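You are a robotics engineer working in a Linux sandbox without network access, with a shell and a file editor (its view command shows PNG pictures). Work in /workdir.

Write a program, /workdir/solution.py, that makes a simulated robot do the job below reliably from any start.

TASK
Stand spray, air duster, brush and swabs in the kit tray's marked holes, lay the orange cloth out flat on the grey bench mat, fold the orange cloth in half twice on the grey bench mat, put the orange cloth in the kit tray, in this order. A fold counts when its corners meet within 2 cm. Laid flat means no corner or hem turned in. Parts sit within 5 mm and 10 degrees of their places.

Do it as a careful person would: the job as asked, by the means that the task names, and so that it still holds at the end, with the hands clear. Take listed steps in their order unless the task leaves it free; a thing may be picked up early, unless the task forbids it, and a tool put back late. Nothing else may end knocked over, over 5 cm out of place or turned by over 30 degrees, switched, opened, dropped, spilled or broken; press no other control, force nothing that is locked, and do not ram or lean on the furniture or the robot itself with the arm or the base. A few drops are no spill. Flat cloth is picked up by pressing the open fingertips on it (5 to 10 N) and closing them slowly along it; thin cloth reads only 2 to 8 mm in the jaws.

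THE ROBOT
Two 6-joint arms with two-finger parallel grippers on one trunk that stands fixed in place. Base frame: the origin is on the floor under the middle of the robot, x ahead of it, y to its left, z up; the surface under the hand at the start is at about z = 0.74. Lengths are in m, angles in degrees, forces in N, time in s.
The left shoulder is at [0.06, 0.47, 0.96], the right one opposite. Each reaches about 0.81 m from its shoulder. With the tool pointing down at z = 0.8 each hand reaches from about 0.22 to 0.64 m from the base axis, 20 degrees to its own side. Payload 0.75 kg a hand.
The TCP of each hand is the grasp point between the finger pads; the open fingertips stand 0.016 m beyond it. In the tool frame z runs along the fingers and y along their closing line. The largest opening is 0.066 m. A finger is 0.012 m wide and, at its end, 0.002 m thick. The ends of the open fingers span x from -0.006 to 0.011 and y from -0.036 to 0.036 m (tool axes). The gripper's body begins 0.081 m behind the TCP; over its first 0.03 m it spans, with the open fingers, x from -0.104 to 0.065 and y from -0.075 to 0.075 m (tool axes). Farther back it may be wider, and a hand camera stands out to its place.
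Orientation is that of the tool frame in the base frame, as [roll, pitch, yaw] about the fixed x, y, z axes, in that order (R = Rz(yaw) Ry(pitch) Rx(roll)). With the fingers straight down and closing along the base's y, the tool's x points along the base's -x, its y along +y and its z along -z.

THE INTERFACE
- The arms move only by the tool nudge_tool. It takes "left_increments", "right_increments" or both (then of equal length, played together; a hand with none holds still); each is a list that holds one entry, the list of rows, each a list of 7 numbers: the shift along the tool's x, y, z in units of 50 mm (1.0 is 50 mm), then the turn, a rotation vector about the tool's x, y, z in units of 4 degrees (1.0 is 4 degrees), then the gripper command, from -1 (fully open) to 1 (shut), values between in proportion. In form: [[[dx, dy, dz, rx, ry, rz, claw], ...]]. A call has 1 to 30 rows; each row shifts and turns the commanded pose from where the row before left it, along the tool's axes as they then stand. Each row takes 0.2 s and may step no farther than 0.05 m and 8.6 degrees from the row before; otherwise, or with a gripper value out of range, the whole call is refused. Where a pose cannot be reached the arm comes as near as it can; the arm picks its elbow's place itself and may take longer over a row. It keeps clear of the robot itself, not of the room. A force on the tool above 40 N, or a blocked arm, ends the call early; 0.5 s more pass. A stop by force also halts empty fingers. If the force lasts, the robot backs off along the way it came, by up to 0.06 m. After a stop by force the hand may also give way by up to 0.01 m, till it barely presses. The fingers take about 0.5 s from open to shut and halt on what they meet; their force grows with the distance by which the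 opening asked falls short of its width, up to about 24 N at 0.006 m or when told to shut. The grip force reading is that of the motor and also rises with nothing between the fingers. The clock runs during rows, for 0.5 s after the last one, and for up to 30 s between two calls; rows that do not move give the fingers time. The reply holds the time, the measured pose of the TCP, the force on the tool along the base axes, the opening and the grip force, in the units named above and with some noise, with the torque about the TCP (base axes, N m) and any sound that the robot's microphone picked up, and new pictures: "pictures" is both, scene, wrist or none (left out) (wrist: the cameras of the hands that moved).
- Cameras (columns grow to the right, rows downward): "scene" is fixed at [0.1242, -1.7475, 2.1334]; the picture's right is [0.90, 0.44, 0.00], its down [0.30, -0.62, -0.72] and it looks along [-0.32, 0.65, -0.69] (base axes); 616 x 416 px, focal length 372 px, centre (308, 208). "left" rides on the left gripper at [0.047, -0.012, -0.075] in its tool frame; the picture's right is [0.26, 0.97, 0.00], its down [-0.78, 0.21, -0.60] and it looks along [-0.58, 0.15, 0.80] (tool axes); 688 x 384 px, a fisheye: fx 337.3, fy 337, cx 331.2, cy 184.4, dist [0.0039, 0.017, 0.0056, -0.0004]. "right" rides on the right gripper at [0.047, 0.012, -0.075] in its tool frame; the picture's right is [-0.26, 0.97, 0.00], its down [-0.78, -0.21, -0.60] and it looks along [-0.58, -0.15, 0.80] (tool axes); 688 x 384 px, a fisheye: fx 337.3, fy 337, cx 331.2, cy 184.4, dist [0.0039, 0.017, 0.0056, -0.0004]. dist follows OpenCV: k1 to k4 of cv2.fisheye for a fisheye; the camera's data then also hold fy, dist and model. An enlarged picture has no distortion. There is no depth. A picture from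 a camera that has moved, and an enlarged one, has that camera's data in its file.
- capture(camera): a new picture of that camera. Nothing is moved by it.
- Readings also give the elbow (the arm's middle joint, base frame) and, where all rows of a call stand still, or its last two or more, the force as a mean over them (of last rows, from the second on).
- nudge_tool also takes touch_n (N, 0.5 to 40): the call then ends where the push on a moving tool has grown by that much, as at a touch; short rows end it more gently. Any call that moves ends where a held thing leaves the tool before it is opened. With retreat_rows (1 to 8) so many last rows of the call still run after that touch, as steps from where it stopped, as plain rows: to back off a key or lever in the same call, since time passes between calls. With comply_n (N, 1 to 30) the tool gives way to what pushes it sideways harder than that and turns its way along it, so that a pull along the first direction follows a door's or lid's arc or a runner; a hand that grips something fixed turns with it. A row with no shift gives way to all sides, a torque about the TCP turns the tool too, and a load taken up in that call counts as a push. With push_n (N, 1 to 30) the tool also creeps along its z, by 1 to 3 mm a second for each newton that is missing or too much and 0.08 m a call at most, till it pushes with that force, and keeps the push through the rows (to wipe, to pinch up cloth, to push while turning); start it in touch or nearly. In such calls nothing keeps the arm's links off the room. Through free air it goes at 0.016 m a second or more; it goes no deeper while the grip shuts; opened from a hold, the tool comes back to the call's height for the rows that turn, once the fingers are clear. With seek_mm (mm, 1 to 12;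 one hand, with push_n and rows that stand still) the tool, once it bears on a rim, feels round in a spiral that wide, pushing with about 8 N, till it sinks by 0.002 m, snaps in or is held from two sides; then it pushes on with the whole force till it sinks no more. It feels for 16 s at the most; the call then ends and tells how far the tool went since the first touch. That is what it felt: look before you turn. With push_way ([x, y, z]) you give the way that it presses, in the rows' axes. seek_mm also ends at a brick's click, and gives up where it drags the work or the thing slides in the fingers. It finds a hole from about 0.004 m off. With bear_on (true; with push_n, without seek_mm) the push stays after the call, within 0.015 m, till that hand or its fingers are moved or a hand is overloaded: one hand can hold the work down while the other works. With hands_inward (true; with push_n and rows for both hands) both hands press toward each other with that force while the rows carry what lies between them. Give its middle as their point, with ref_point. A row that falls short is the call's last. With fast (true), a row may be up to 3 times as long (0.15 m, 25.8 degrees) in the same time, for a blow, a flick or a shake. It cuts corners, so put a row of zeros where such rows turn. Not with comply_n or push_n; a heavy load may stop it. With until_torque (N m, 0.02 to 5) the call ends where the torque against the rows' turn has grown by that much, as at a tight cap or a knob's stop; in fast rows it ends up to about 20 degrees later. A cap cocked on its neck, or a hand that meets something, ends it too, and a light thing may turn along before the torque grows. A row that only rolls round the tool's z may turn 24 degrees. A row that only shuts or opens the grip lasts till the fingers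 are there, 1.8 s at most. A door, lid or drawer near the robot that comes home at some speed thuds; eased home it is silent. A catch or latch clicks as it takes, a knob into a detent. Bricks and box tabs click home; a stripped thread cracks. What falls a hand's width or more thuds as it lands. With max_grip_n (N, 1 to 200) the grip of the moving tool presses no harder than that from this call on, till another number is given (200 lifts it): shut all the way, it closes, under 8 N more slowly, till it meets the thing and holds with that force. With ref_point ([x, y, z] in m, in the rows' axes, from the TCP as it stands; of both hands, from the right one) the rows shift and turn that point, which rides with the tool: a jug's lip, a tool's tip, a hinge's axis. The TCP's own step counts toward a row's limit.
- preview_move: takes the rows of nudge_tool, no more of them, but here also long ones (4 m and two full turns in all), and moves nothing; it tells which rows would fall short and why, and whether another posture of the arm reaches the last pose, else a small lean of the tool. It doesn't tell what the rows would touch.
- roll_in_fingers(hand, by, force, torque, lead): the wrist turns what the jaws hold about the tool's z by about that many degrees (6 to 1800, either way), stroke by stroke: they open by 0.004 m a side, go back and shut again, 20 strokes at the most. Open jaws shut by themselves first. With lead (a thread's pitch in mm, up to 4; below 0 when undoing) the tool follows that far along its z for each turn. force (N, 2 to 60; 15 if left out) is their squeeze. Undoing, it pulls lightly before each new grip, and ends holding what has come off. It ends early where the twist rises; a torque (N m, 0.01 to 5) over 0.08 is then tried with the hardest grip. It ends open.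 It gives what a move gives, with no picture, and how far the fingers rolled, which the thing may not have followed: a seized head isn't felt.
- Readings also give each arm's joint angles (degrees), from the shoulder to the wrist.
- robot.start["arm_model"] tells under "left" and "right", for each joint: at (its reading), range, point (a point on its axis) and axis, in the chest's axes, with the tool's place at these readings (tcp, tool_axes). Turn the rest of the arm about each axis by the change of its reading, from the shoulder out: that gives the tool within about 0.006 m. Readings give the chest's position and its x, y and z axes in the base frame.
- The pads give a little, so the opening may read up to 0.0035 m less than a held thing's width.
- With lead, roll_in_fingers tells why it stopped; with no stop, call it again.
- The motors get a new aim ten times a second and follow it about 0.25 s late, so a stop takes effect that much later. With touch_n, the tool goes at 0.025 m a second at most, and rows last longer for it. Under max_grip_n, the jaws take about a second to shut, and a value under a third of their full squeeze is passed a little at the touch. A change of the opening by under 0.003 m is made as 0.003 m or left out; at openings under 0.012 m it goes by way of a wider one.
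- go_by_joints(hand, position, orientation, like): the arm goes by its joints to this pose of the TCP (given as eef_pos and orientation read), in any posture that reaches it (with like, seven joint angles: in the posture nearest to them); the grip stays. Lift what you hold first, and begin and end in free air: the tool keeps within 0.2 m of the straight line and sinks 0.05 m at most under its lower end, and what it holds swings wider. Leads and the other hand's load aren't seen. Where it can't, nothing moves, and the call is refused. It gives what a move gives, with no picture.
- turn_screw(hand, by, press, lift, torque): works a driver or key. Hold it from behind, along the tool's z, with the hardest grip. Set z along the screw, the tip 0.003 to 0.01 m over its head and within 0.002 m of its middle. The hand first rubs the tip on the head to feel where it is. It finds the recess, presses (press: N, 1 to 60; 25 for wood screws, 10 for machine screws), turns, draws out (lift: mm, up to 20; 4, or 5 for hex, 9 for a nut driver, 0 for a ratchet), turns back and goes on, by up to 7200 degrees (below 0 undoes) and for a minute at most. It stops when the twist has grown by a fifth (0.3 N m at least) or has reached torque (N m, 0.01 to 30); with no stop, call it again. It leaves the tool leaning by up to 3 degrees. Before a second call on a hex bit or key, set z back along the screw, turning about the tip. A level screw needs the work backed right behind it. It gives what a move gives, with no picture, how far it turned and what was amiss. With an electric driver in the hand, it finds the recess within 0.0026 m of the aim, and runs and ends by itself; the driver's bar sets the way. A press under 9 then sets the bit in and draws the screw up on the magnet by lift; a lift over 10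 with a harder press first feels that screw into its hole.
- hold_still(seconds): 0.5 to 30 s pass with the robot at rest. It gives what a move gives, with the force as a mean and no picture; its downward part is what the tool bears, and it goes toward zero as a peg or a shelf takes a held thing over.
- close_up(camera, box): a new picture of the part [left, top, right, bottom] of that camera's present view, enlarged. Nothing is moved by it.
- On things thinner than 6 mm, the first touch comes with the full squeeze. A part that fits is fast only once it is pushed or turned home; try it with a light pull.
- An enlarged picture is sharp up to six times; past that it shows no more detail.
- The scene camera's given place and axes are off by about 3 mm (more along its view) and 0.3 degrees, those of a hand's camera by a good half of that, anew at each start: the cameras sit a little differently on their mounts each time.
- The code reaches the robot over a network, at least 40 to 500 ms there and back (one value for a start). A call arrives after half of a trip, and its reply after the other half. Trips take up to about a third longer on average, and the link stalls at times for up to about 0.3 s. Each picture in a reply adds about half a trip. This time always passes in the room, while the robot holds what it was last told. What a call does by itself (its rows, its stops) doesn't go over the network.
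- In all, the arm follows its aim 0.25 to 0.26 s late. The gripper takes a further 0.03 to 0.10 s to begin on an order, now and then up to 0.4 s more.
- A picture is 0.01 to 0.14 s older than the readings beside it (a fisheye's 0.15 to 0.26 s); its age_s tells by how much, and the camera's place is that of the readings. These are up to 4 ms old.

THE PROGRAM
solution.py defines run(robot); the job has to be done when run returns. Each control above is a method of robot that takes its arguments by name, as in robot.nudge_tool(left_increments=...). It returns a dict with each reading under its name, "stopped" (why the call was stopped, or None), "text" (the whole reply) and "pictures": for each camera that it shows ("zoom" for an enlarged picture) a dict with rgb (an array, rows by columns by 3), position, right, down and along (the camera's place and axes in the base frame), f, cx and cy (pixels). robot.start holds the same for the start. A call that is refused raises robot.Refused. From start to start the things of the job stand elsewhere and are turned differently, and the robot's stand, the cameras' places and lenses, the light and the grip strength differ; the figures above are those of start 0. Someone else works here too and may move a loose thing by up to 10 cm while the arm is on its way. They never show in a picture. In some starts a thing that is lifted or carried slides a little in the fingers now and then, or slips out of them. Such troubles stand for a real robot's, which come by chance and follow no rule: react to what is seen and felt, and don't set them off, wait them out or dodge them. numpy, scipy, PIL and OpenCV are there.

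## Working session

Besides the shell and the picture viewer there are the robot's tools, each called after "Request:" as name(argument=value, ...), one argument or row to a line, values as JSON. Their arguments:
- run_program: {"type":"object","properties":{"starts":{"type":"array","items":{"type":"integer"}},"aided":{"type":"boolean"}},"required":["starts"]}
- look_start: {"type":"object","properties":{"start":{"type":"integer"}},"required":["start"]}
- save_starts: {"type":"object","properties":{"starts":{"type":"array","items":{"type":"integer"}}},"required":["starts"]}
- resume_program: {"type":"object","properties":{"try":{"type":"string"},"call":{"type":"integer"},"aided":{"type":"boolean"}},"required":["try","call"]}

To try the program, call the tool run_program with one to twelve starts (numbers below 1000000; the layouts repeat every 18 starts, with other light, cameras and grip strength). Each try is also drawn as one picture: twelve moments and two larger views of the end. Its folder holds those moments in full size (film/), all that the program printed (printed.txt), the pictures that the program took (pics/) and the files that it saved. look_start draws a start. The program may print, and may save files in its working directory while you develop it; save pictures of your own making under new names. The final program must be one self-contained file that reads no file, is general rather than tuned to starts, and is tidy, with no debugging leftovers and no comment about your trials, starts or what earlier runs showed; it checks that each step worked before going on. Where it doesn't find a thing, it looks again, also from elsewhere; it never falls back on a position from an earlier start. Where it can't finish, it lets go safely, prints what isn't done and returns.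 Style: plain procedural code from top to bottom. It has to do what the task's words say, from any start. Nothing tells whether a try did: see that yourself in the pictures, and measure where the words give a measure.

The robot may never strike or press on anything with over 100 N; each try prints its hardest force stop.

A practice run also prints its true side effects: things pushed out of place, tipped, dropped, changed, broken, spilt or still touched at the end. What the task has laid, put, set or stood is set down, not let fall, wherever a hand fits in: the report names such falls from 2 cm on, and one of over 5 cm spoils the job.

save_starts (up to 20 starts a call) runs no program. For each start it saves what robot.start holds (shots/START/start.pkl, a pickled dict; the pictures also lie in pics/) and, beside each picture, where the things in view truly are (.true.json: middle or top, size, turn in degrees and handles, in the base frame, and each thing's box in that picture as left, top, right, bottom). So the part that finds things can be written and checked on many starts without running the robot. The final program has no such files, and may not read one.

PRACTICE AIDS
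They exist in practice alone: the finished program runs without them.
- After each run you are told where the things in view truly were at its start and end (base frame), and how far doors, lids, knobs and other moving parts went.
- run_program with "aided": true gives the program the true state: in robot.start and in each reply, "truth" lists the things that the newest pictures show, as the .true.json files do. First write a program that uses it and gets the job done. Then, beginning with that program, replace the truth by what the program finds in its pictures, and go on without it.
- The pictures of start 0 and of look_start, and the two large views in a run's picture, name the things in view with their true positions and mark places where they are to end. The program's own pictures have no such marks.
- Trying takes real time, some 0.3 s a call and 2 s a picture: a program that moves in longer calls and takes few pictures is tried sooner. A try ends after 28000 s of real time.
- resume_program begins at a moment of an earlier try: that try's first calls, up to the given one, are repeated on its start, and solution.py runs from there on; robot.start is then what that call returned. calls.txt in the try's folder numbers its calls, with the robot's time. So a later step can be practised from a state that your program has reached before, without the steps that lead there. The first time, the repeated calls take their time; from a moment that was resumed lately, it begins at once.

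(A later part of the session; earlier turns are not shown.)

```bash
cd /workdir && cat dev/src/p30_look.py dev/src/p35_survey.py
```

```text
# ---------------------------------------------------------------- pictures

# Corners of a finger in the tool's axes; y counts outward from its pad.
FINGER = np.array([(x, y, z) for xs, ys, z in (((-0.002, 0.009), (0, 0.003), TIP), ((-0.03, 0.034), (0, 0.03), -0.047))
                   for x in xs for y in ys])
WIDE, NEAR = (50, 0, 620, 100), (150, 0, 520, 60)


def look(hand, box=WIDE):
    """An enlarged picture from a hand's camera, with the camera's true place."""
    picture = world.robot.close_up(camera=hand, box=[float(edge) for edge in box])["pictures"]["zoom"]
    return make_view(hand, picture)


def make_view(hand, picture):
    left, _, right = np.linalg.svd(np.column_stack([picture["right"], picture["down"], picture["along"]]))
    view = Bag(hand=hand, f=picture["f"], centre=np.array([picture["cx"], picture["cy"]]) - 0.5,
               read=(np.array(picture["position"], float), left @ right), tool=reading(hand),
               arm=posture(hand, *reading(hand)), play=np.zeros(6), marks=[], tints={})
    view.rgb = cv2.GaussianBlur(np.asarray(picture["rgb"], np.float32), (0, 0), 0.7)
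    logs = np.log(view.rgb + 12)
    view.grey, view.light = view.rgb.mean(2), logs.mean(2)
    view.blueness = logs[..., 2] - logs[..., 0]
    view.greenness = logs[..., 1] - (logs[..., 0] + logs[..., 2]) / 2
    fingers = np.zeros(view.grey.shape, np.uint8)
    view.position, view.axes = view.read
    for side in (-1, 1):
        corners = view.tool[0] + ((FINGER + [0, opening(hand) / 2, 0]) * [1, side, 1]) @ view.tool[1].T
        cv2.fillConvexPoly(fingers, cv2.convexHull(np.round(project(view, corners)).astype(np.int32)), 1)
    view.clear = (cv2.distanceTransform(1 - fingers, cv2.DIST_L2, 3) > 0.035 * view.f).astype(np.float32)
    place_view(view)
    return view


def place_view(view):
    rotation, shift = correction(view.hand, view.arm, view.play)
    error, (position, axes) = world.error[view.hand], view.read
    view.position = rotation @ (position + axes @ error[11:14]) + shift
    view.axes = rotation @ axes @ turn(error[14:17])


def project(view, points):
    """Pixels of points; those behind the camera land far outside the picture."""
    seen = (np.asarray(points, float) - view.position) @ view.axes
    return np.clip(view.f * seen[..., :2] / np.maximum(seen[..., 2:], 1e-4) + view.centre, -3e4, 3e4)


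def camera_rays(view, pixels):
    pixels = np.asarray(pixels, float)
    return np.concatenate([(pixels - view.centre) / view.f, np.ones(pixels.shape[:-1] + (1,))], -1)


def on_level(view, pixels, z):
    """Where the pixels' rays meet the height z."""
    rays = camera_rays(view, pixels) @ view.axes.T
    return view.position + rays * ((z - view.position[2]) / np.minimum(rays[..., 2], -1e-3))[..., None]


def sample(layer, pixels):
    """A picture layer's values at pixels, 0 outside it."""
    flat = np.asarray(pixels, np.float32).reshape(-1, 2)
    padded = np.pad(flat, ((0, -len(flat) % 1000), (0, 0))).reshape(-1, 1000, 2)
    values = cv2.remap(layer, padded, None, cv2.INTER_LINEAR)
    return values.reshape(-1, *layer.shape[2:])[:len(flat)].reshape(pixels.shape[:-1] + layer.shape[2:])


def level_grid(low, high, z, cell):
    """Points of a level grid; its rows run with x and its columns with y."""
    x, y = np.meshgrid(np.arange(low[0], high[0], cell), np.arange(low[1], high[1], cell), indexing="ij")
    return np.stack([x, y, np.full(x.shape, z)], -1)


def mat_colour(view):
    """Brightness, blueness and greenness of the mat: the commonest light, dull colour on the bench."""
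    frame, half = (world.mat, 0.3) if world.mat is not None else ((0.5, -0.03, 0), 0.22)
    pixels = project(view, to_base(frame, level_grid((-half, -half), (half, half), TABLE, 0.005)))
    values = np.stack([sample(layer, pixels) for layer in (view.grey, view.blueness, view.greenness)], -1)
    usable = (sample(view.clear, pixels) > 0.99) & (abs(values[..., 1]) < 0.45) & (abs(values[..., 2]) < 0.15)
    if usable.sum() < 30:
        return np.array([np.percentile(view.grey, 75), 0.1, 0.0])
    values = values[usable]
    return np.median(values[values[:, 0] > 0.7 * np.percentile(values[:, 0], 85)], 0)


def tint(view, name):
    """How strongly each pixel has a thing's colour; it counts as that colour from 1 on."""
    if name not in view.tints:
        angle, narrow, least = COLOURS[name]
        x, y, _ = heading(angle).astype(np.float32)
        blue, green = view.blueness - world.cast[view.hand][1], view.greenness - world.cast[view.hand][2]
        view.tints[name] = ((x * blue + y * green - narrow * abs(x * green - y * blue)) / least).astype(np.float32)
    return view.tints[name]


def profiles(view, points, normals, reach, width, tangents=None):
    """Pixels on short lines across an edge at its points, and the pixels per metre across it."""
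    pixels = project(view, points)
    tangents = np.cross(UP, normals) if tangents is None else tangents
    along = unit(project(view, points + 1e-3 * tangents) - pixels)
    across = along[:, ::-1] * [-1, 1]
    scale = ((project(view, points + 1e-3 * normals) - pixels) * across).sum(1) * 1e3
    across *= np.where(scale < 0, -1, 1)[:, None]
    offsets, sideways = np.arange(-reach - 5, reach + 5.1, 0.5), np.arange(-width, width + 0.1)
    grid = (pixels[:, None, None] + offsets[:, None, None] * across[:, None, None]
            + sideways[:, None] * along[:, None, None])
    return grid, abs(scale)


def peaks(response, grid, least):
    """Which profiles have a clear peak, and its pixel on each."""
    rows = np.arange(len(response))
    index = response[:, 10:-10].argmax(1) + 10
    before, top, after = (response[rows, index + step] for step in (-1, 0, 1))
    good = (top > least) & (before > 0) & (after > 0) & (top >= before) & (top >= after)
    share = np.clip(0.5 * (before - after) / (before - 2 * top + after - 1e-9), -0.5, 0.5)
    middle = grid[:, :, grid.shape[2] // 2]
    return good, middle[rows, index] + share[:, None] * (middle[rows, index + 1] - middle[rows, index])


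def slope(values, sigma=1.4):
    """Change per pixel along profiles sampled every half pixel."""
    return 2 * gaussian_filter1d(values, sigma, axis=1, order=1)


# ---------------------------------------------------------------- the mat, the tray and calibration

MAT_SIDES = [(np.array(normal, float), half) for normal, half in
             (((1, 0, 0), MAT_HALF[0]), ((-1, 0, 0), MAT_HALF[0]),
              ((0, 1, 0), MAT_HALF[1]), ((0, -1, 0), MAT_HALF[1]))]


def add_marks(view, thing, pixels, points, normals, scale):
    """Notes pixels that lie on edges of the mat or the tray; points and normals are in its frame."""
    if len(pixels):
        normals = np.broadcast_to(normals, (len(pixels), 3))
        points = np.broadcast_to(points, (len(pixels), 3))
        view.marks.append(Bag(thing=thing, rays=camera_rays(view, pixels), normals=normals,
                              offsets=(points * normals).sum(1), z=points[0, 2], scale=scale))


def search_mat_edges(view):
    """Marks the longest straight border of the mat's colour on each side, wherever it is."""
    cell = 0.0025
    grid = level_grid((0.0, -0.7), (1.1, 0.65), TABLE, cell)
    pixels = project(view, grid)
    grey, blueness, greenness, clear = (cv2.GaussianBlur(sample(layer, pixels), (0, 0), 0.8) for layer in
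                                        (view.grey, view.blueness, view.greenness, view.clear))
    colour = mat_colour(view)
    lit = (clear > 0.99) & (grey > 0.5 * colour[0])
    like = (lit & (abs(blueness - colour[1]) < 0.1) & (abs(greenness - colour[2]) < 0.05)).astype(np.float32)
    view.marks, found = [], []
    for normal, half in MAT_SIDES:
        axis, sign = int(abs(normal[1])), int(normal.sum())
        inner, outer = np.roll(blueness, 2 * sign, axis), np.roll(blueness, -sign, axis)
        deep = np.roll(cv2.blur(like, (3, 15) if axis == 0 else (15, 3)), 10 * sign, axis) > 0.8
        edge = deep & lit & (inner - outer > 0.05) & (inner - outer < 0.5) & np.roll(clear > 0.99, -3 * sign, axis)
        edge &= np.roll(blueness, -3 * sign, axis) > colour[1] - 0.7
        points = grid[edge]
        best = np.zeros(len(points), bool)
        for lean in np.arange(-0.25, 0.25, 0.01) if len(points) else ():
            bins = np.floor((points[:, axis] + lean * points[:, 1 - axis] + 2) / cell).astype(int)
            near = abs(bins - np.convolve(np.bincount(bins), np.ones(3), "same").argmax()) <= 1
            best = near if near.sum() > best.sum() else best
        if len(np.unique(points[best, 1 - axis])) * cell > 0.1:
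            chosen = np.flatnonzero(best)[::20]
            add_marks(view, "mat", pixels[edge][chosen], at_height(normal * half, TABLE), normal, 250.0)
            found.append((axis, np.median(points[best, axis]) - sign * half))
    return found


def mark_mat_edges(view, reach):
    """Marks the mat's edges near where they are expected: its border is less blue than the mat."""
    brightness = mat_colour(view)[0]
    for normal, half in MAT_SIDES:
        local = at_height(normal * half, TABLE) + np.linspace(-0.33, 0.33, 45)[:, None] * np.cross(UP, normal)
        normals = np.tile(turn(UP * world.mat[2]) @ normal, (len(local), 1))
        grid, scale = profiles(view, to_base(world.mat, local), normals, reach, 4)
        grey, blueness = (sample(layer, grid).mean(2) for layer in (view.grey, view.blueness))
        lit = (np.roll(grey, 7, 1) > 0.5 * brightness) & (np.roll(grey, -2, 1) > 0.5 * brightness)
        good, pixels = peaks(-slope(blueness) * lit, grid, 0.018)
        good &= sample(view.clear, grid).min((1, 2)) > 0.99
        if good.sum() > 4:
            add_marks(view, "mat", pixels[good], local[good], normal, scale[good])


def mark_rack(view, reach):
    """Marks the rims of the tray's empty holes and the long edges of the rack that holds them."""
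    angles = np.linspace(0, 2 * np.pi, 24, endpoint=False)
    ring = np.column_stack([np.cos(angles), np.sin(angles), 0 * angles])
    length = np.linspace(-0.095, 0.095, 16)[:, None] * [0, 1, 0]
    forward = np.tile([1.0, 0, 0], (16, 1))
    edges = [([HOLE_X, y, RACK_TOP] + radius * ring, ring, 1, 1)
             for name, (y, radius) in HOLES.items() if name not in world.filled]
    camera_x = to_frame(world.tray, view.position)[0]
    if camera_x < RACK_X[1] - 0.03:
        edges.append(([RACK_X[1], 0, RACK_TOP] + length, forward, 1, 3))
    if camera_x < RACK_X[0] - 0.02:
        edges.append(([RACK_X[0], 0, RACK_TOP] + length, forward, 1, 3))
    for local, normals, sign, width in edges:
        grid, scale = profiles(view, to_base(world.tray, local), normals @ turn(UP * world.tray[2]).T, reach, width)
        good, pixels = peaks(sign * slope(sample(view.light, grid).mean(2), 1.2), grid, 0.045)
        good &= sample(view.clear, grid).min((1, 2)) > 0.99
        if good.mean() > 0.4:
            add_marks(view, "tray", pixels[good], local[good], normals[good], scale[good])


def mark_errors(view):
    """How many pixels a view's marks are off, and how that changes with each unknown."""
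    misses, slopes = [], []
    for mark in view.marks:
        frame = getattr(world, mark.thing)
        rays = mark.rays @ view.axes.T
        points = view.position + rays * ((mark.z - view.position[2]) / rays[:, 2])[:, None]
        normals = mark.normals @ turn(UP * frame[2]).T
        lever = points - [frame[0], frame[1], 0]
        pull = normals - UP * ((normals * rays).sum(1) / rays[:, 2])[:, None]
        own = np.column_stack(
            [(np.cross(axis, points - point) * pull).sum(1) for axis, point in zip(view.arm.axes, view.arm.points)]
            + [pull, np.cross(points - SHOULDER[view.hand], pull)[:, :2], pull @ view.axes,
               np.cross(points - view.position, pull) @ view.axes])
        rows = np.zeros((len(points), 40))
        first = 17 * HANDS.index(view.hand)
        rows[:, first:first + 17] = own
        first = 34 if mark.thing == "mat" else 37
        rows[:, first:first + 3] = -np.column_stack([normals[:, :2], np.cross(lever, normals)[:, 2]])
        misses.append(((lever * normals).sum(1) - mark.offsets) * mark.scale)
        slopes.append(rows * np.reshape(mark.scale, (-1, 1)))
    return np.concatenate(misses), np.concatenate(slopes)


def adjust(views, tolerance, free=slice(0, 40), rounds=4):
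    """Fits the arms' errors and the places of mat and tray to the marks. Returns their covariance."""
    views = [view for view in views if view.marks]
    spread = np.r_[ERROR_SPREAD, ERROR_SPREAD, [1.0] * 6]
    for _ in range(rounds):
        matrix = np.diag(spread ** -2)
        vector = -np.r_[world.error["left"], world.error["right"], np.zeros(6)] / spread ** 2
        plays = []
        for view in views:
            misses, slopes = mark_errors(view)
            weights = 1 / (1 + (misses / tolerance) ** 2) / max(tolerance, 0.6) ** 2
            joints = slopes[:, 17 * HANDS.index(view.hand):][:, :6]
            inverse = np.linalg.inv(joints.T @ (joints * weights[:, None]) + np.eye(6) / JOINT_PLAY ** 2)
            own = -joints.T @ (weights * misses) - view.play / JOINT_PLAY ** 2
            shared = slopes.T @ (joints * weights[:, None])
            matrix += slopes.T @ (slopes * weights[:, None]) - shared @ inverse @ shared.T
            vector += -slopes.T @ (weights * misses) - shared @ inverse @ own
            plays.append((inverse, own, shared))
        change = np.zeros(40)
        change[free] = np.linalg.solve(matrix[free, free], vector[free])
        world.error = {"left": world.error["left"] + change[:17], "right": world.error["right"] + change[17:34]}
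        world.mat = world.mat + change[34:37]
        if world.tray is not None:
            world.tray = world.tray + change[37:]
        for view, (inverse, own, shared) in zip(views, plays):
            view.play = view.play + inverse @ (own - shared.T @ change)
            place_view(view)
    return np.linalg.inv(matrix[free, free])


def plan_view(views, low, high, z, cell, layer):
    """The mean of a layer over the views, seen from above, and where any view shows it."""
    grid = level_grid(low, high, z, cell)
    total, weight = np.zeros(grid.shape[:2], np.float32), np.zeros(grid.shape[:2], np.float32)
    for view in views:
        pixels = project(view, grid)
        share = (sample(view.clear, pixels) > 0.99) * (unit(view.position - grid)[..., 2] ** 6).astype(np.float32)
        total += share * sample(layer(view), pixels)
        weight += share
    return grid, total / np.maximum(weight, 1e-6), weight > 1e-3


def tray_picture(local):
    """How bright the tray and the mat round it look from above, against the mat."""
    x, y = local[..., 0], local[..., 1]
    picture = np.where((abs(x) < TRAY_HALF[0]) & (abs(y) < TRAY_HALF[1]), 0.45, 1.0)
    for hole_y, radius in HOLES.values():
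        picture[np.hypot(x - HOLE_X, y - hole_y) < radius] = 0.2
        picture[(abs(x - 0.081) < 0.004) & (abs(y - hole_y) < 0.016)] = 0.9
    return picture.astype(np.float32)


def search_tray(views):
    """The tray's frame, by sliding and turning its picture over the bench; None if nothing fits."""
    def shade(view):
        return np.where(view.blueness < -0.5, 1, np.minimum(view.grey / mat_colour(view)[0], 1)).astype(np.float32)

    def best_fit(centre, reach, cell, yaws, middle, half):
        grid, seen, known = plan_view(views, centre - reach, centre + reach, RACK_TOP, cell, shade)
        known = known.astype(np.float32)
        size = np.hypot(*half)
        patch = level_grid((-size, -size), (size, size), 0, cell)
        fits = []
        for yaw in yaws:
            local = to_frame((0, 0, yaw), patch)
            window = ((abs(local[..., 0]) < half[0]) & (abs(local[..., 1]) < half[1])).astype(np.float32)
            picture = tray_picture(local + middle) * window
            count, own, own2, other, other2, both = (cv2.matchTemplate(a, b, cv2.TM_CCORR) for a, b in (
                (known, window), (known, picture), (known, picture ** 2), (seen * known, window),
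                (seen ** 2 * known, window), (seen * known, picture)))
            count = np.maximum(count, 1)
            spread = np.maximum(own2 - own ** 2 / count, 1e-2) * np.maximum(other2 - other ** 2 / count, 1e-2)
            score = (both - own * other / count) / np.sqrt(spread) * np.minimum(count / window.sum() / 0.6, 1)
            place = grid[np.unravel_index(score.argmax(), score.shape)] + size - turn(UP * yaw) @ middle
            fits.append((score.max(), place[0], place[1], yaw))
        return max(fits)

    _, x, y, yaw = best_fit(world.mat[:2], 0.55, 0.005, np.radians(np.arange(-90, 90, 4)),
                            np.zeros(3), np.add(TRAY_HALF, 0.018))
    middle = np.array([0.118, 0, 0])
    score, *frame = max(best_fit(to_base((x, y, way), middle)[:2], 0.16, 0.0015,
                                 way + np.radians(np.arange(-4, 4.1, 1)), middle, (0.05, 0.12))
                        for way in (yaw, yaw + np.pi))
    return np.array(frame) if score > 0.6 else None


def fit_calibration(views):
    """Finds the mat, the tray and the arms' errors from the views. Returns whether they are sure."""
    world.error = {hand: np.zeros(17) for hand in HANDS}
    world.mat = world.tray = None
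    edges = []
    for view in views:
        view.play = np.zeros(6)
        place_view(view)
        edges += search_mat_edges(view)
    centres = [[value for axis, value in edges if axis == wanted] for wanted in (0, 1)]
    if not all(centres):
        return False
    world.mat = np.array([np.median(centres[0]), np.median(centres[1]), 0])
    for tolerance in (10, 5, 2.5, 1.2):
        adjust(views, tolerance)
    for reach, tolerance in ((8, 2), (4, 1), (5, 1), (3, 0.5)):
        if reach == 5:
            world.tray = search_tray([view for view in views if view.hand == "right"])
            if world.tray is None:
                return False
        for view in views:
            place_view(view)
            view.marks = []
            mark_mat_edges(view, reach)
            if world.tray is not None:
                mark_rack(view, reach)
        covariance = adjust(views, tolerance)
    wrists = np.sqrt(np.diag(covariance))[[3, 4, 5, 20, 21, 22]]
    misses = np.concatenate([mark_errors(view)[0] for view in views if view.marks])
    world.cast = {hand: np.median([mat_colour(view) for view in views if view.hand == hand], 0) for hand in HANDS}
    world.debug = (np.degrees(wrists).round(2), np.median(abs(misses)), len(misses))  #DEV
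    return wrists.max() < np.radians(0.5) and np.median(abs(misses)) < 0.5


# Poses of the left hand for the first look round (x, y, z, yaw, pitch, roll); the right one mirrors them.
SURVEY = [(0.33, 0.14, 1.06, 0, 15, 0), (0.31, 0.15, 0.98, -38, 0, -15), (0.36, 0.30, 1.05, -45, 20, 10),
          (0.50, 0.29, 0.98, -10, 10, -20), (0.45, 0.22, 1.02, 40, 22, 10), (0.34, 0.28, 0.97, 35, -10, -10),
          (0.42, 0.20, 0.96, 5, -10, 16)]
SECOND_SURVEY = [(0.53, 0.24, 1.05, 15, 28, -10), (0.36, 0.36, 1.06, 25, 10, 15), (0.30, 0.22, 1.06, -20, -15, 0),
                 (0.42, 0.15, 1.0, -55, 10, -8)]


def mirrored(hand, x, y, z, yaw, pitch, roll):
    return np.array([x, y * SIDE[hand], z]), tool(yaw * SIDE[hand], pitch, roll * SIDE[hand])


def begin(robot):
    world.robot, world.reply = robot, robot.start
    world.error = {hand: np.zeros(17) for hand in HANDS}
    world.command = {hand: reading(hand) for hand in HANDS}
    world.jaws = {hand: OPEN for hand in HANDS}
    world.mat = world.tray = None
    world.filled, world.places, world.held, world.heap = set(), {}, {}, []


def calibrate():
    """Looks round with both hands until the mat, the tray and the arms' errors are known."""
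    views = []
    for poses in (SURVEY, SECOND_SURVEY):
        for place in poses:
            move({hand: [mirrored(hand, *place)] for hand in HANDS}, rest=1)
            views += [look(hand) for hand in HANDS]
        if fit_calibration(views):
            return views
        world.error = {hand: np.zeros(17) for hand in HANDS}
    raise Failed("the mat and the kit tray were not found")
```

```bash
cd /workdir && cat dev/src/p40_things.py dev/src/p45_room.py
```

```text
# ---------------------------------------------------------------- finding the items
# An item's place is its foot and the direction of its axis.

# How far a place may shift and turn in a fit; each column is one way to do so.
STANDING = np.diag([0.02, 0.02, 1e-4, 1e-3, 1e-3, 1e-3])
LYING = np.diag([0.02, 0.02, 1e-3, 0.01, 0.01, 0.3])


def on_item(place, view, radius, heights, shares):
    """Points of a cylinder's visible side and their normals; shares of -1 and 1 are on its outline."""
    foot, axis = (np.asarray(part, float)[..., None, :] for part in place)
    toward = view.position - foot
    toward = toward - (toward * axis).sum(-1, keepdims=True) * axis
    edge = np.arccos(np.minimum(radius / np.maximum(norm(toward), 1e-6), 0.95))[..., None]
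    heights, shares = (values.reshape(-1, 1) for values in np.meshgrid(heights, shares))
    normals = np.cos(shares * edge) * unit(toward) + np.sin(shares * edge) * np.cross(axis, unit(toward))
    return foot + heights * axis + radius * normals, normals


def band_outline(name, place, view):
    """Points round the coloured band as the camera sees it, with outward normals and tangents."""
    item, axis = ITEMS[name], place[1]
    sides, outward = on_item(place, view, item.radius, np.linspace(*np.add(item.band, (0.004, -0.004)), 14), (-1, 1))
    ends, round_ = on_item(place, view, item.radius, item.band, np.linspace(-0.6, 0.6, 6))
    return (np.vstack([sides, ends]), np.vstack([outward, np.tile([-axis, axis], (6, 1))]),
            np.vstack([np.tile(axis, (len(sides), 1)), np.cross(axis, round_)]))


def likeness(name, places, views):
    """How many views' worth of the item's colour is seen where it would be, and not round about."""
    item, total = ITEMS[name], 0.0
    heights = np.linspace(item.band[0] + 0.003, item.dyed - 0.003, 8)
    for view in views:
        parts = [project(view, on_item(places, view, *part)[0]) for part in (
            (item.radius, heights, (-0.5, 0, 0.5)), (item.radius + 0.005, heights[1::2], (-1, 1)),
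            (item.radius, [item.band[0] - 0.008], (-0.3, 0.3)))]
        seen = [sample(view.clear, pixels) > 0.99 for pixels in parts]
        inside, beside, below = (sample(tint(view, name), pixels) > 1 for pixels in parts)
        length = np.minimum(norm(parts[0][..., 0, :] - parts[0][..., 7, :]) / 20, 1)
        total += length * (np.mean(seen[0] * (1.3 * inside - 0.3), -1) - np.mean(seen[1] & beside, -1)
                           - 0.3 * np.mean(seen[2] & below, -1))
    return total


def edge_strength(view, grid):
    return sum(abs(slope(sample(layer, grid).mean(2))) for layer in (view.light, view.blueness, view.greenness))


def shifted(name, place, change):
    middle = np.mean(ITEMS[name].band)
    axis = turn(change[3:]) @ place[1]
    return place[0] + middle * (place[1] - axis) + change[:3], axis


def fit_item(name, place, views, spread, reaches=(0.005, 0.0025, 0.0015)):
    """The place at which the band's outline fits the views, and how many points of it were found."""
    change, count = np.zeros(6), 0
    for index, reach in enumerate(reaches):
        found = []
        for view in views:
            points, normals, tangents = band_outline(name, shifted(name, place, spread @ change), view)
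            scale = view.f / norm(points.mean(0) - view.position)
            grid, _ = profiles(view, points, normals, max(2, round(reach * scale)), 1, tangents)
            colour = np.maximum(sample(tint(view, name), grid).mean(2), 0)
            if index == 0:
                good, pixels = peaks(-slope(colour, 2.0) * (np.roll(colour, 5, 1) > 1), grid, 0.12)
            else:
                outermost = (colour[:, :12].max(1) > 0.7)[:, None] & (np.roll(colour, -6, 1) + np.roll(colour, -10, 1) < 1.6)
                good, pixels = peaks(edge_strength(view, grid) * gaussian_filter1d(outermost * 1.0, 1.5), grid, 0.04)
            good &= (sample(view.clear, pixels) > 0.99) & (sample(view.clear, grid[:, 10:-10, 1]).mean(1) > 0.6)
            good &= norm(grid[:, 0, 1] - grid[:, -1, 1]) > 1
            if good.any():
                found.append((view, good, pixels[good], unit(grid[good, -1, 1] - grid[good, 0, 1])))

        def misses(guess):
            trial = shifted(name, place, spread @ guess)
            off = np.concatenate([((project(view, band_outline(name, trial, view)[0][good]) - pixels) * normals).sum(1)
                                  for view, good, pixels, normals in found]) / (600 * reach)
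            return np.r_[guess, np.sign(off) * np.sqrt(np.log1p(off ** 2))]

        if not found:
            return place, 0
        result = least_squares(misses, change, max_nfev=12)
        change, count = result.x, int((abs(result.fun[6:]) < 1.4).sum())
    return shifted(name, place, spread @ change), count


def cap_contrast(name, place, views):
    """How clear an outline there is where the item's cap would be, and a gap in the colour under it."""
    item, total = ITEMS[name], 0.0
    for view in views:
        points, normals = on_item(place, view, item.cap, item.height - np.linspace(0.004, 0.015, 5), (-1, 1))
        grid, _ = profiles(view, points, normals, 2, 1, np.tile(place[1], (len(points), 1)))
        edges = edge_strength(view, grid)
        gap = project(view, on_item(place, view, item.radius, [item.band[1] + 0.0025], (-0.3, 0, 0.3))[0])
        if min(sample(view.clear, grid).min(), sample(view.clear, gap).min()) > 0.99:
            total += np.minimum(edges[:, 8:-8].max(1) / 0.05, 1).mean() - (sample(tint(view, name), gap) > 1.5).mean()
    return total


def best_guess(name, views, level, axes, many):
    """The likeliest place with the middle of the item's colour at this level and one of these axes."""
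    item = ITEMS[name]
    reach = np.add(MAT_HALF, 0.1)
    points = to_base(world.mat, level_grid(-reach, reach, level, 0.004)).reshape(-1, 3)
    hits = 0
    for view in views:
        patches = cv2.blur(((tint(view, name) > 1) * view.clear).astype(np.float32), (7, 7))
        hits = hits + sample(patches, project(view, points))
    points = points[np.argsort(-hits)[:many]]
    axes = np.repeat(axes, many, 0)
    feet = np.tile(points, (len(axes) // many, 1)) - axes * (item.band[0] + item.dyed) / 2
    scores = likeness(name, (feet, axes), views)
    return scores.max(), (feet[scores.argmax()], axes[scores.argmax()])


def find_item(name, views):
    """The item's place, standing or lying, as the views show it, or None."""
    item = ITEMS[name]
    middle = (item.band[0] + item.dyed) / 2
    upright, place = best_guess(name, views, TABLE + middle, [UP], 1500)
    fallen, (foot, axis) = best_guess(name, views, TABLE + item.radius, [heading(a) for a in range(0, 180, 12)], 150)
    if max(upright, fallen) < 0.4:
        return None
    if upright > 0.85 * fallen:
        place, count = fit_item(name, place, views, STANDING)
        return place if count >= 12 else None
    fits = [fit_item(name, guess, views, LYING)
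            for guess in ((foot, axis), (foot + 2 * middle * axis, -axis))]
    place, count = max(fits, key=lambda fit: cap_contrast(name, fit[0], views))
    return place if count >= 12 else None


def find_in_fingers(name, view, place):
    """The place of an item that may have slid or pivoted between the pads since it had this one, or None."""
    item, (position, axes), (foot, axis) = ITEMS[name], true_pose(view.hand, *view.tool), place
    hinge = axes[:, 1]
    pad = foot + axis * ((position - foot) @ axis)
    slides, swings = (values.ravel() for values in np.meshgrid(np.arange(-0.04, 0.03, 0.0015), np.arange(-0.7, 0.7, 0.025)))
    ways = np.cos(swings)[:, None] * axis + np.sin(swings)[:, None] * np.cross(hinge, axis)
    feet = pad + ways * ((foot - pad) @ axis + slides)[:, None]
    whole = Bag(**{**vars(view), "clear": np.ones_like(view.clear)})

    def coloured(radius, heights, shares):
        pixels = project(view, on_item((feet, ways), view, radius, heights, shares)[0])
        return (sample(tint(view, name), pixels) > 1).mean(1)

    scores = (coloured(item.radius, np.linspace(item.band[0] + 0.002, item.band[1] - 0.002, 10), (-0.6, 0, 0.6))
              + 0.5 * coloured(item.radius, np.add(item.band, (0.001, -0.001)), (-0.4, 0, 0.4))
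              - 0.5 * coloured(item.radius, np.add(item.band, (-0.0015, 0.0015)), (-0.4, 0, 0.4))
              - 0.5 * coloured(item.radius + 0.002, np.linspace(item.band[0], 0.04, 4), (-1, 1))
              - 0.1 * abs(swings) - 2 * abs(slides))
    foot, axis = feet[scores.argmax()], ways[scores.argmax()]
    lever, across = foot + axis * np.mean(item.band) - pad, np.cross(hinge, axis)
    spread = np.column_stack([np.r_[0.005 * axis, 0, 0, 0], np.r_[0.001 * across, 0, 0, 0], np.r_[0.001 * hinge, 0, 0, 0],
                              0.1 * np.r_[np.cross(hinge, lever), hinge], 0.012 * np.r_[np.cross(across, lever), across],
                              np.zeros(6)])
    place, count = fit_item(name, (foot, axis), [whole], spread, (0.003, 0.003, 0.0015))
    log("fingers", scores.max(), slides[scores.argmax()], swings[scores.argmax()], count)  #DEV
    return place if scores.max() > 1.05 and count >= 14 else None


# ---------------------------------------------------------------- what is in the way

HEAP_CELL = 0.005


def box_points(xs, ys, zs):
    return np.array(list(product(*(np.linspace(low, high, int((high - low) / 0.016) + 2) for low, high in (xs, ys, zs)))))


HAND_POINTS = np.vstack([box_points((-0.03, 0.03), (-0.075, 0.075), (-0.09, -0.076)),
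                         box_points((0.043, 0.068), (-0.025, 0.025), (-0.085, -0.072)),
                         box_points((-0.117, -0.06), (-0.025, 0.025), (-0.11, -0.097))])
FINGER_POINTS = np.array([FINGER[corner] + share * (FINGER[corner + 4] - FINGER[corner])
                          for corner in range(4) for share in np.linspace(0, 1, 7)])


def hand_points(width):
    fingers = FINGER_POINTS + [0, width / 2, 0]
    return np.vstack([fingers, fingers * [1, -1, 1], HAND_POINTS])


def item_points(name, place):
    """Points round an item's foot and its middle."""
    foot, axis = place
    first = unit(np.cross(axis, (0.6, 0.8, 0.01)))
    ring = np.array([turn(axis * angle) @ first for angle in np.arange(8) * np.pi / 4]) * ITEMS[name].radius
    return np.vstack([foot + ring + height * axis for height in (0, 0.025, 0.05)])


def cloth_votes(views, points):
    """The share of the views that show the cloth's colour at each point, of those that see it."""
    seen = orange = 0.0
    for view in views:
        pixels = project(view, points)
        clear = sample(view.clear, pixels) > 0.99
        seen, orange = seen + clear, orange + (clear & (sample(tint(view, "cloth"), pixels) > 1))
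    return orange / np.maximum(seen, 1)


def map_heap(views):
    """Notes, level by level, how far each place on the mat is from the cloth."""
    reach = np.add(MAT_HALF, 0.1)
    world.heap, filled = [], True
    for height in (0.004, 0.018, 0.032, 0.046):
        grid = to_base(world.mat, level_grid(-reach, reach, TABLE + height, HEAP_CELL))
        filled = cv2.morphologyEx((filled & (cloth_votes(views, grid) > 0.55)).astype(np.uint8),
                                  cv2.MORPH_OPEN, np.ones((2, 2))) > 0
        distances = cv2.distanceTransform((~filled).astype(np.uint8), cv2.DIST_L2, 3) * HEAP_CELL
        world.heap.append((TABLE + height + 0.016, np.minimum(distances, 1)))


def box_distance(points, low, high):
    return norm(np.maximum(np.maximum(np.subtract(low, points), points - high), 0))


def cloth_distance(points):
    cells = (to_frame(world.mat, points)[..., :2] + np.add(MAT_HALF, 0.1)) / HEAP_CELL
    distance = np.ones(points.shape[:-1])
    for top, distances in world.heap:
        rows, columns = (np.clip(np.round(cells[..., k]).astype(int), 0, distances.shape[k] - 1) for k in (0, 1))
        distance = np.minimum(distance, np.hypot(distances[rows, columns], np.maximum(points[..., 2] - top, 0)))
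    return distance


def room(points, skip=None, tray=True, cloth=True):
    """How far each point is from the robot's platform, the wall, the tray, the cloth and the items."""
    points = np.asarray(points, float)
    distances = [box_distance(points, (-1, -1, 0), (PLATFORM_FRONT, 1, PLATFORM_TOP)),
                 MAT_HALF[0] - to_frame(world.mat, points)[..., 0]]
    if tray:
        distances.append(box_distance(to_frame(world.tray, points), (*np.negative(TRAY_HALF), 0), (*TRAY_HALF, RACK_TOP)))
    if cloth:
        distances.append(cloth_distance(points))
    for name, (foot, axis) in world.places.items():
        if name != skip:
            item = ITEMS[name]
            along = (points - foot) @ axis
            sideways = norm(points - foot - along[..., None] * axis)
            distances += [np.hypot(np.maximum(sideways - radius, 0), np.maximum(np.maximum(along - top, -along), 0))
                          for radius, top in ((max(item.radius, item.cap), item.height - 0.018), (item.cap, item.height))]
    return np.min(distances, 0)


def swept(points, poses):
    """Points given in the tool's axes, at each of the poses."""
    return np.array([position + points @ axes.T for position, axes in poses])


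def route_margin(hand, path, points, skip):
    """By how much a path keeps clear of things and within reach; below 0 it falls short of what is wanted."""
    poses = [path[0]]
    for first, second in zip(path, path[1:]):
        swing = norm(tool_angles(hand, first[1]) - tool_angles(hand, second[1]))
        count = int(norm(second[0] - first[0]) / 0.015 + swing / 8) + 1
        poses += between(hand, first, second, np.arange(1, count + 1) / count)
    cloud = swept(points, poses)
    gaps = np.minimum(room(cloud, skip), cloud[..., 2] - TABLE).min(1)
    places = np.array([position for position, _ in poses])
    wanted = np.min([gaps[end] - 0.002 + 0.15 * norm((places - places[end])[:, :2]) for end in (0, -1)], 0)
    reach = np.array([ease(hand, *each) for each in poses[::2] + poses[-1:]])
    return min((gaps - np.minimum(wanted, 0.022)).min(), 0.002 * (reach.min() - min(reach[0], reach[-1], 2)))


def route(hand, start, goal, points, skip=None):
    """A way from one pose to another over whatever is between, no higher than it has to be, and its margin."""
    def over(end, level, inward):
        return at_height(end[0] + inward * unit(at_height(SHOULDER[hand] - end[0], 0)), max(end[0][2], level)), end[1]

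    best = -np.inf, [goal]
    for first, last in ((0, 0), (0.05, 0), (0, 0.05), (0.05, 0.05), (0.12, 0.12)):
        for level in np.arange(min(start[0][2], goal[0][2]), max(start[0][2], goal[0][2], 1.0), 0.025):
            path = [over(start, start[0][2] + 0.03, 0)] * (first > 0) + [over(start, level, first), over(goal, level, last)]
            path += [over(goal, goal[0][2] + 0.03, 0)] * (last > 0) + [goal]
            margin = route_margin(hand, [start] + path, points, skip)
            if margin >= 0:
                return margin, path
            best = max(best, (margin, path), key=lambda option: option[0])
    return best


def travel(hand, goal, points=None, skip=None, step=0.035):
    """Takes a hand to a pose by a clear way. Returns why it stopped, or None."""
    margin, path = route(hand, pose(hand), goal, hand_points(world.jaws[hand]) if points is None else points, skip)
    log("route", margin, len(path)) if margin < 0 else 0  #DEV
    path = [way for before, way in zip([pose(hand)] + path, path) if way is goal or norm(way[0] - before[0]) > 1e-4]
    return move({hand: path}, step)


def park(*hands):
    """Takes empty hands up and aside."""
    paths = {}
    for hand in hands:
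        position, axes = pose(hand)
        paths[hand] = [(at_height(position, max(position[2], 0.93)), axes), mirrored(hand, 0.32, 0.30, 1.04, -35, 12, 0)]
    move(paths, 0.045, rest=1)
```

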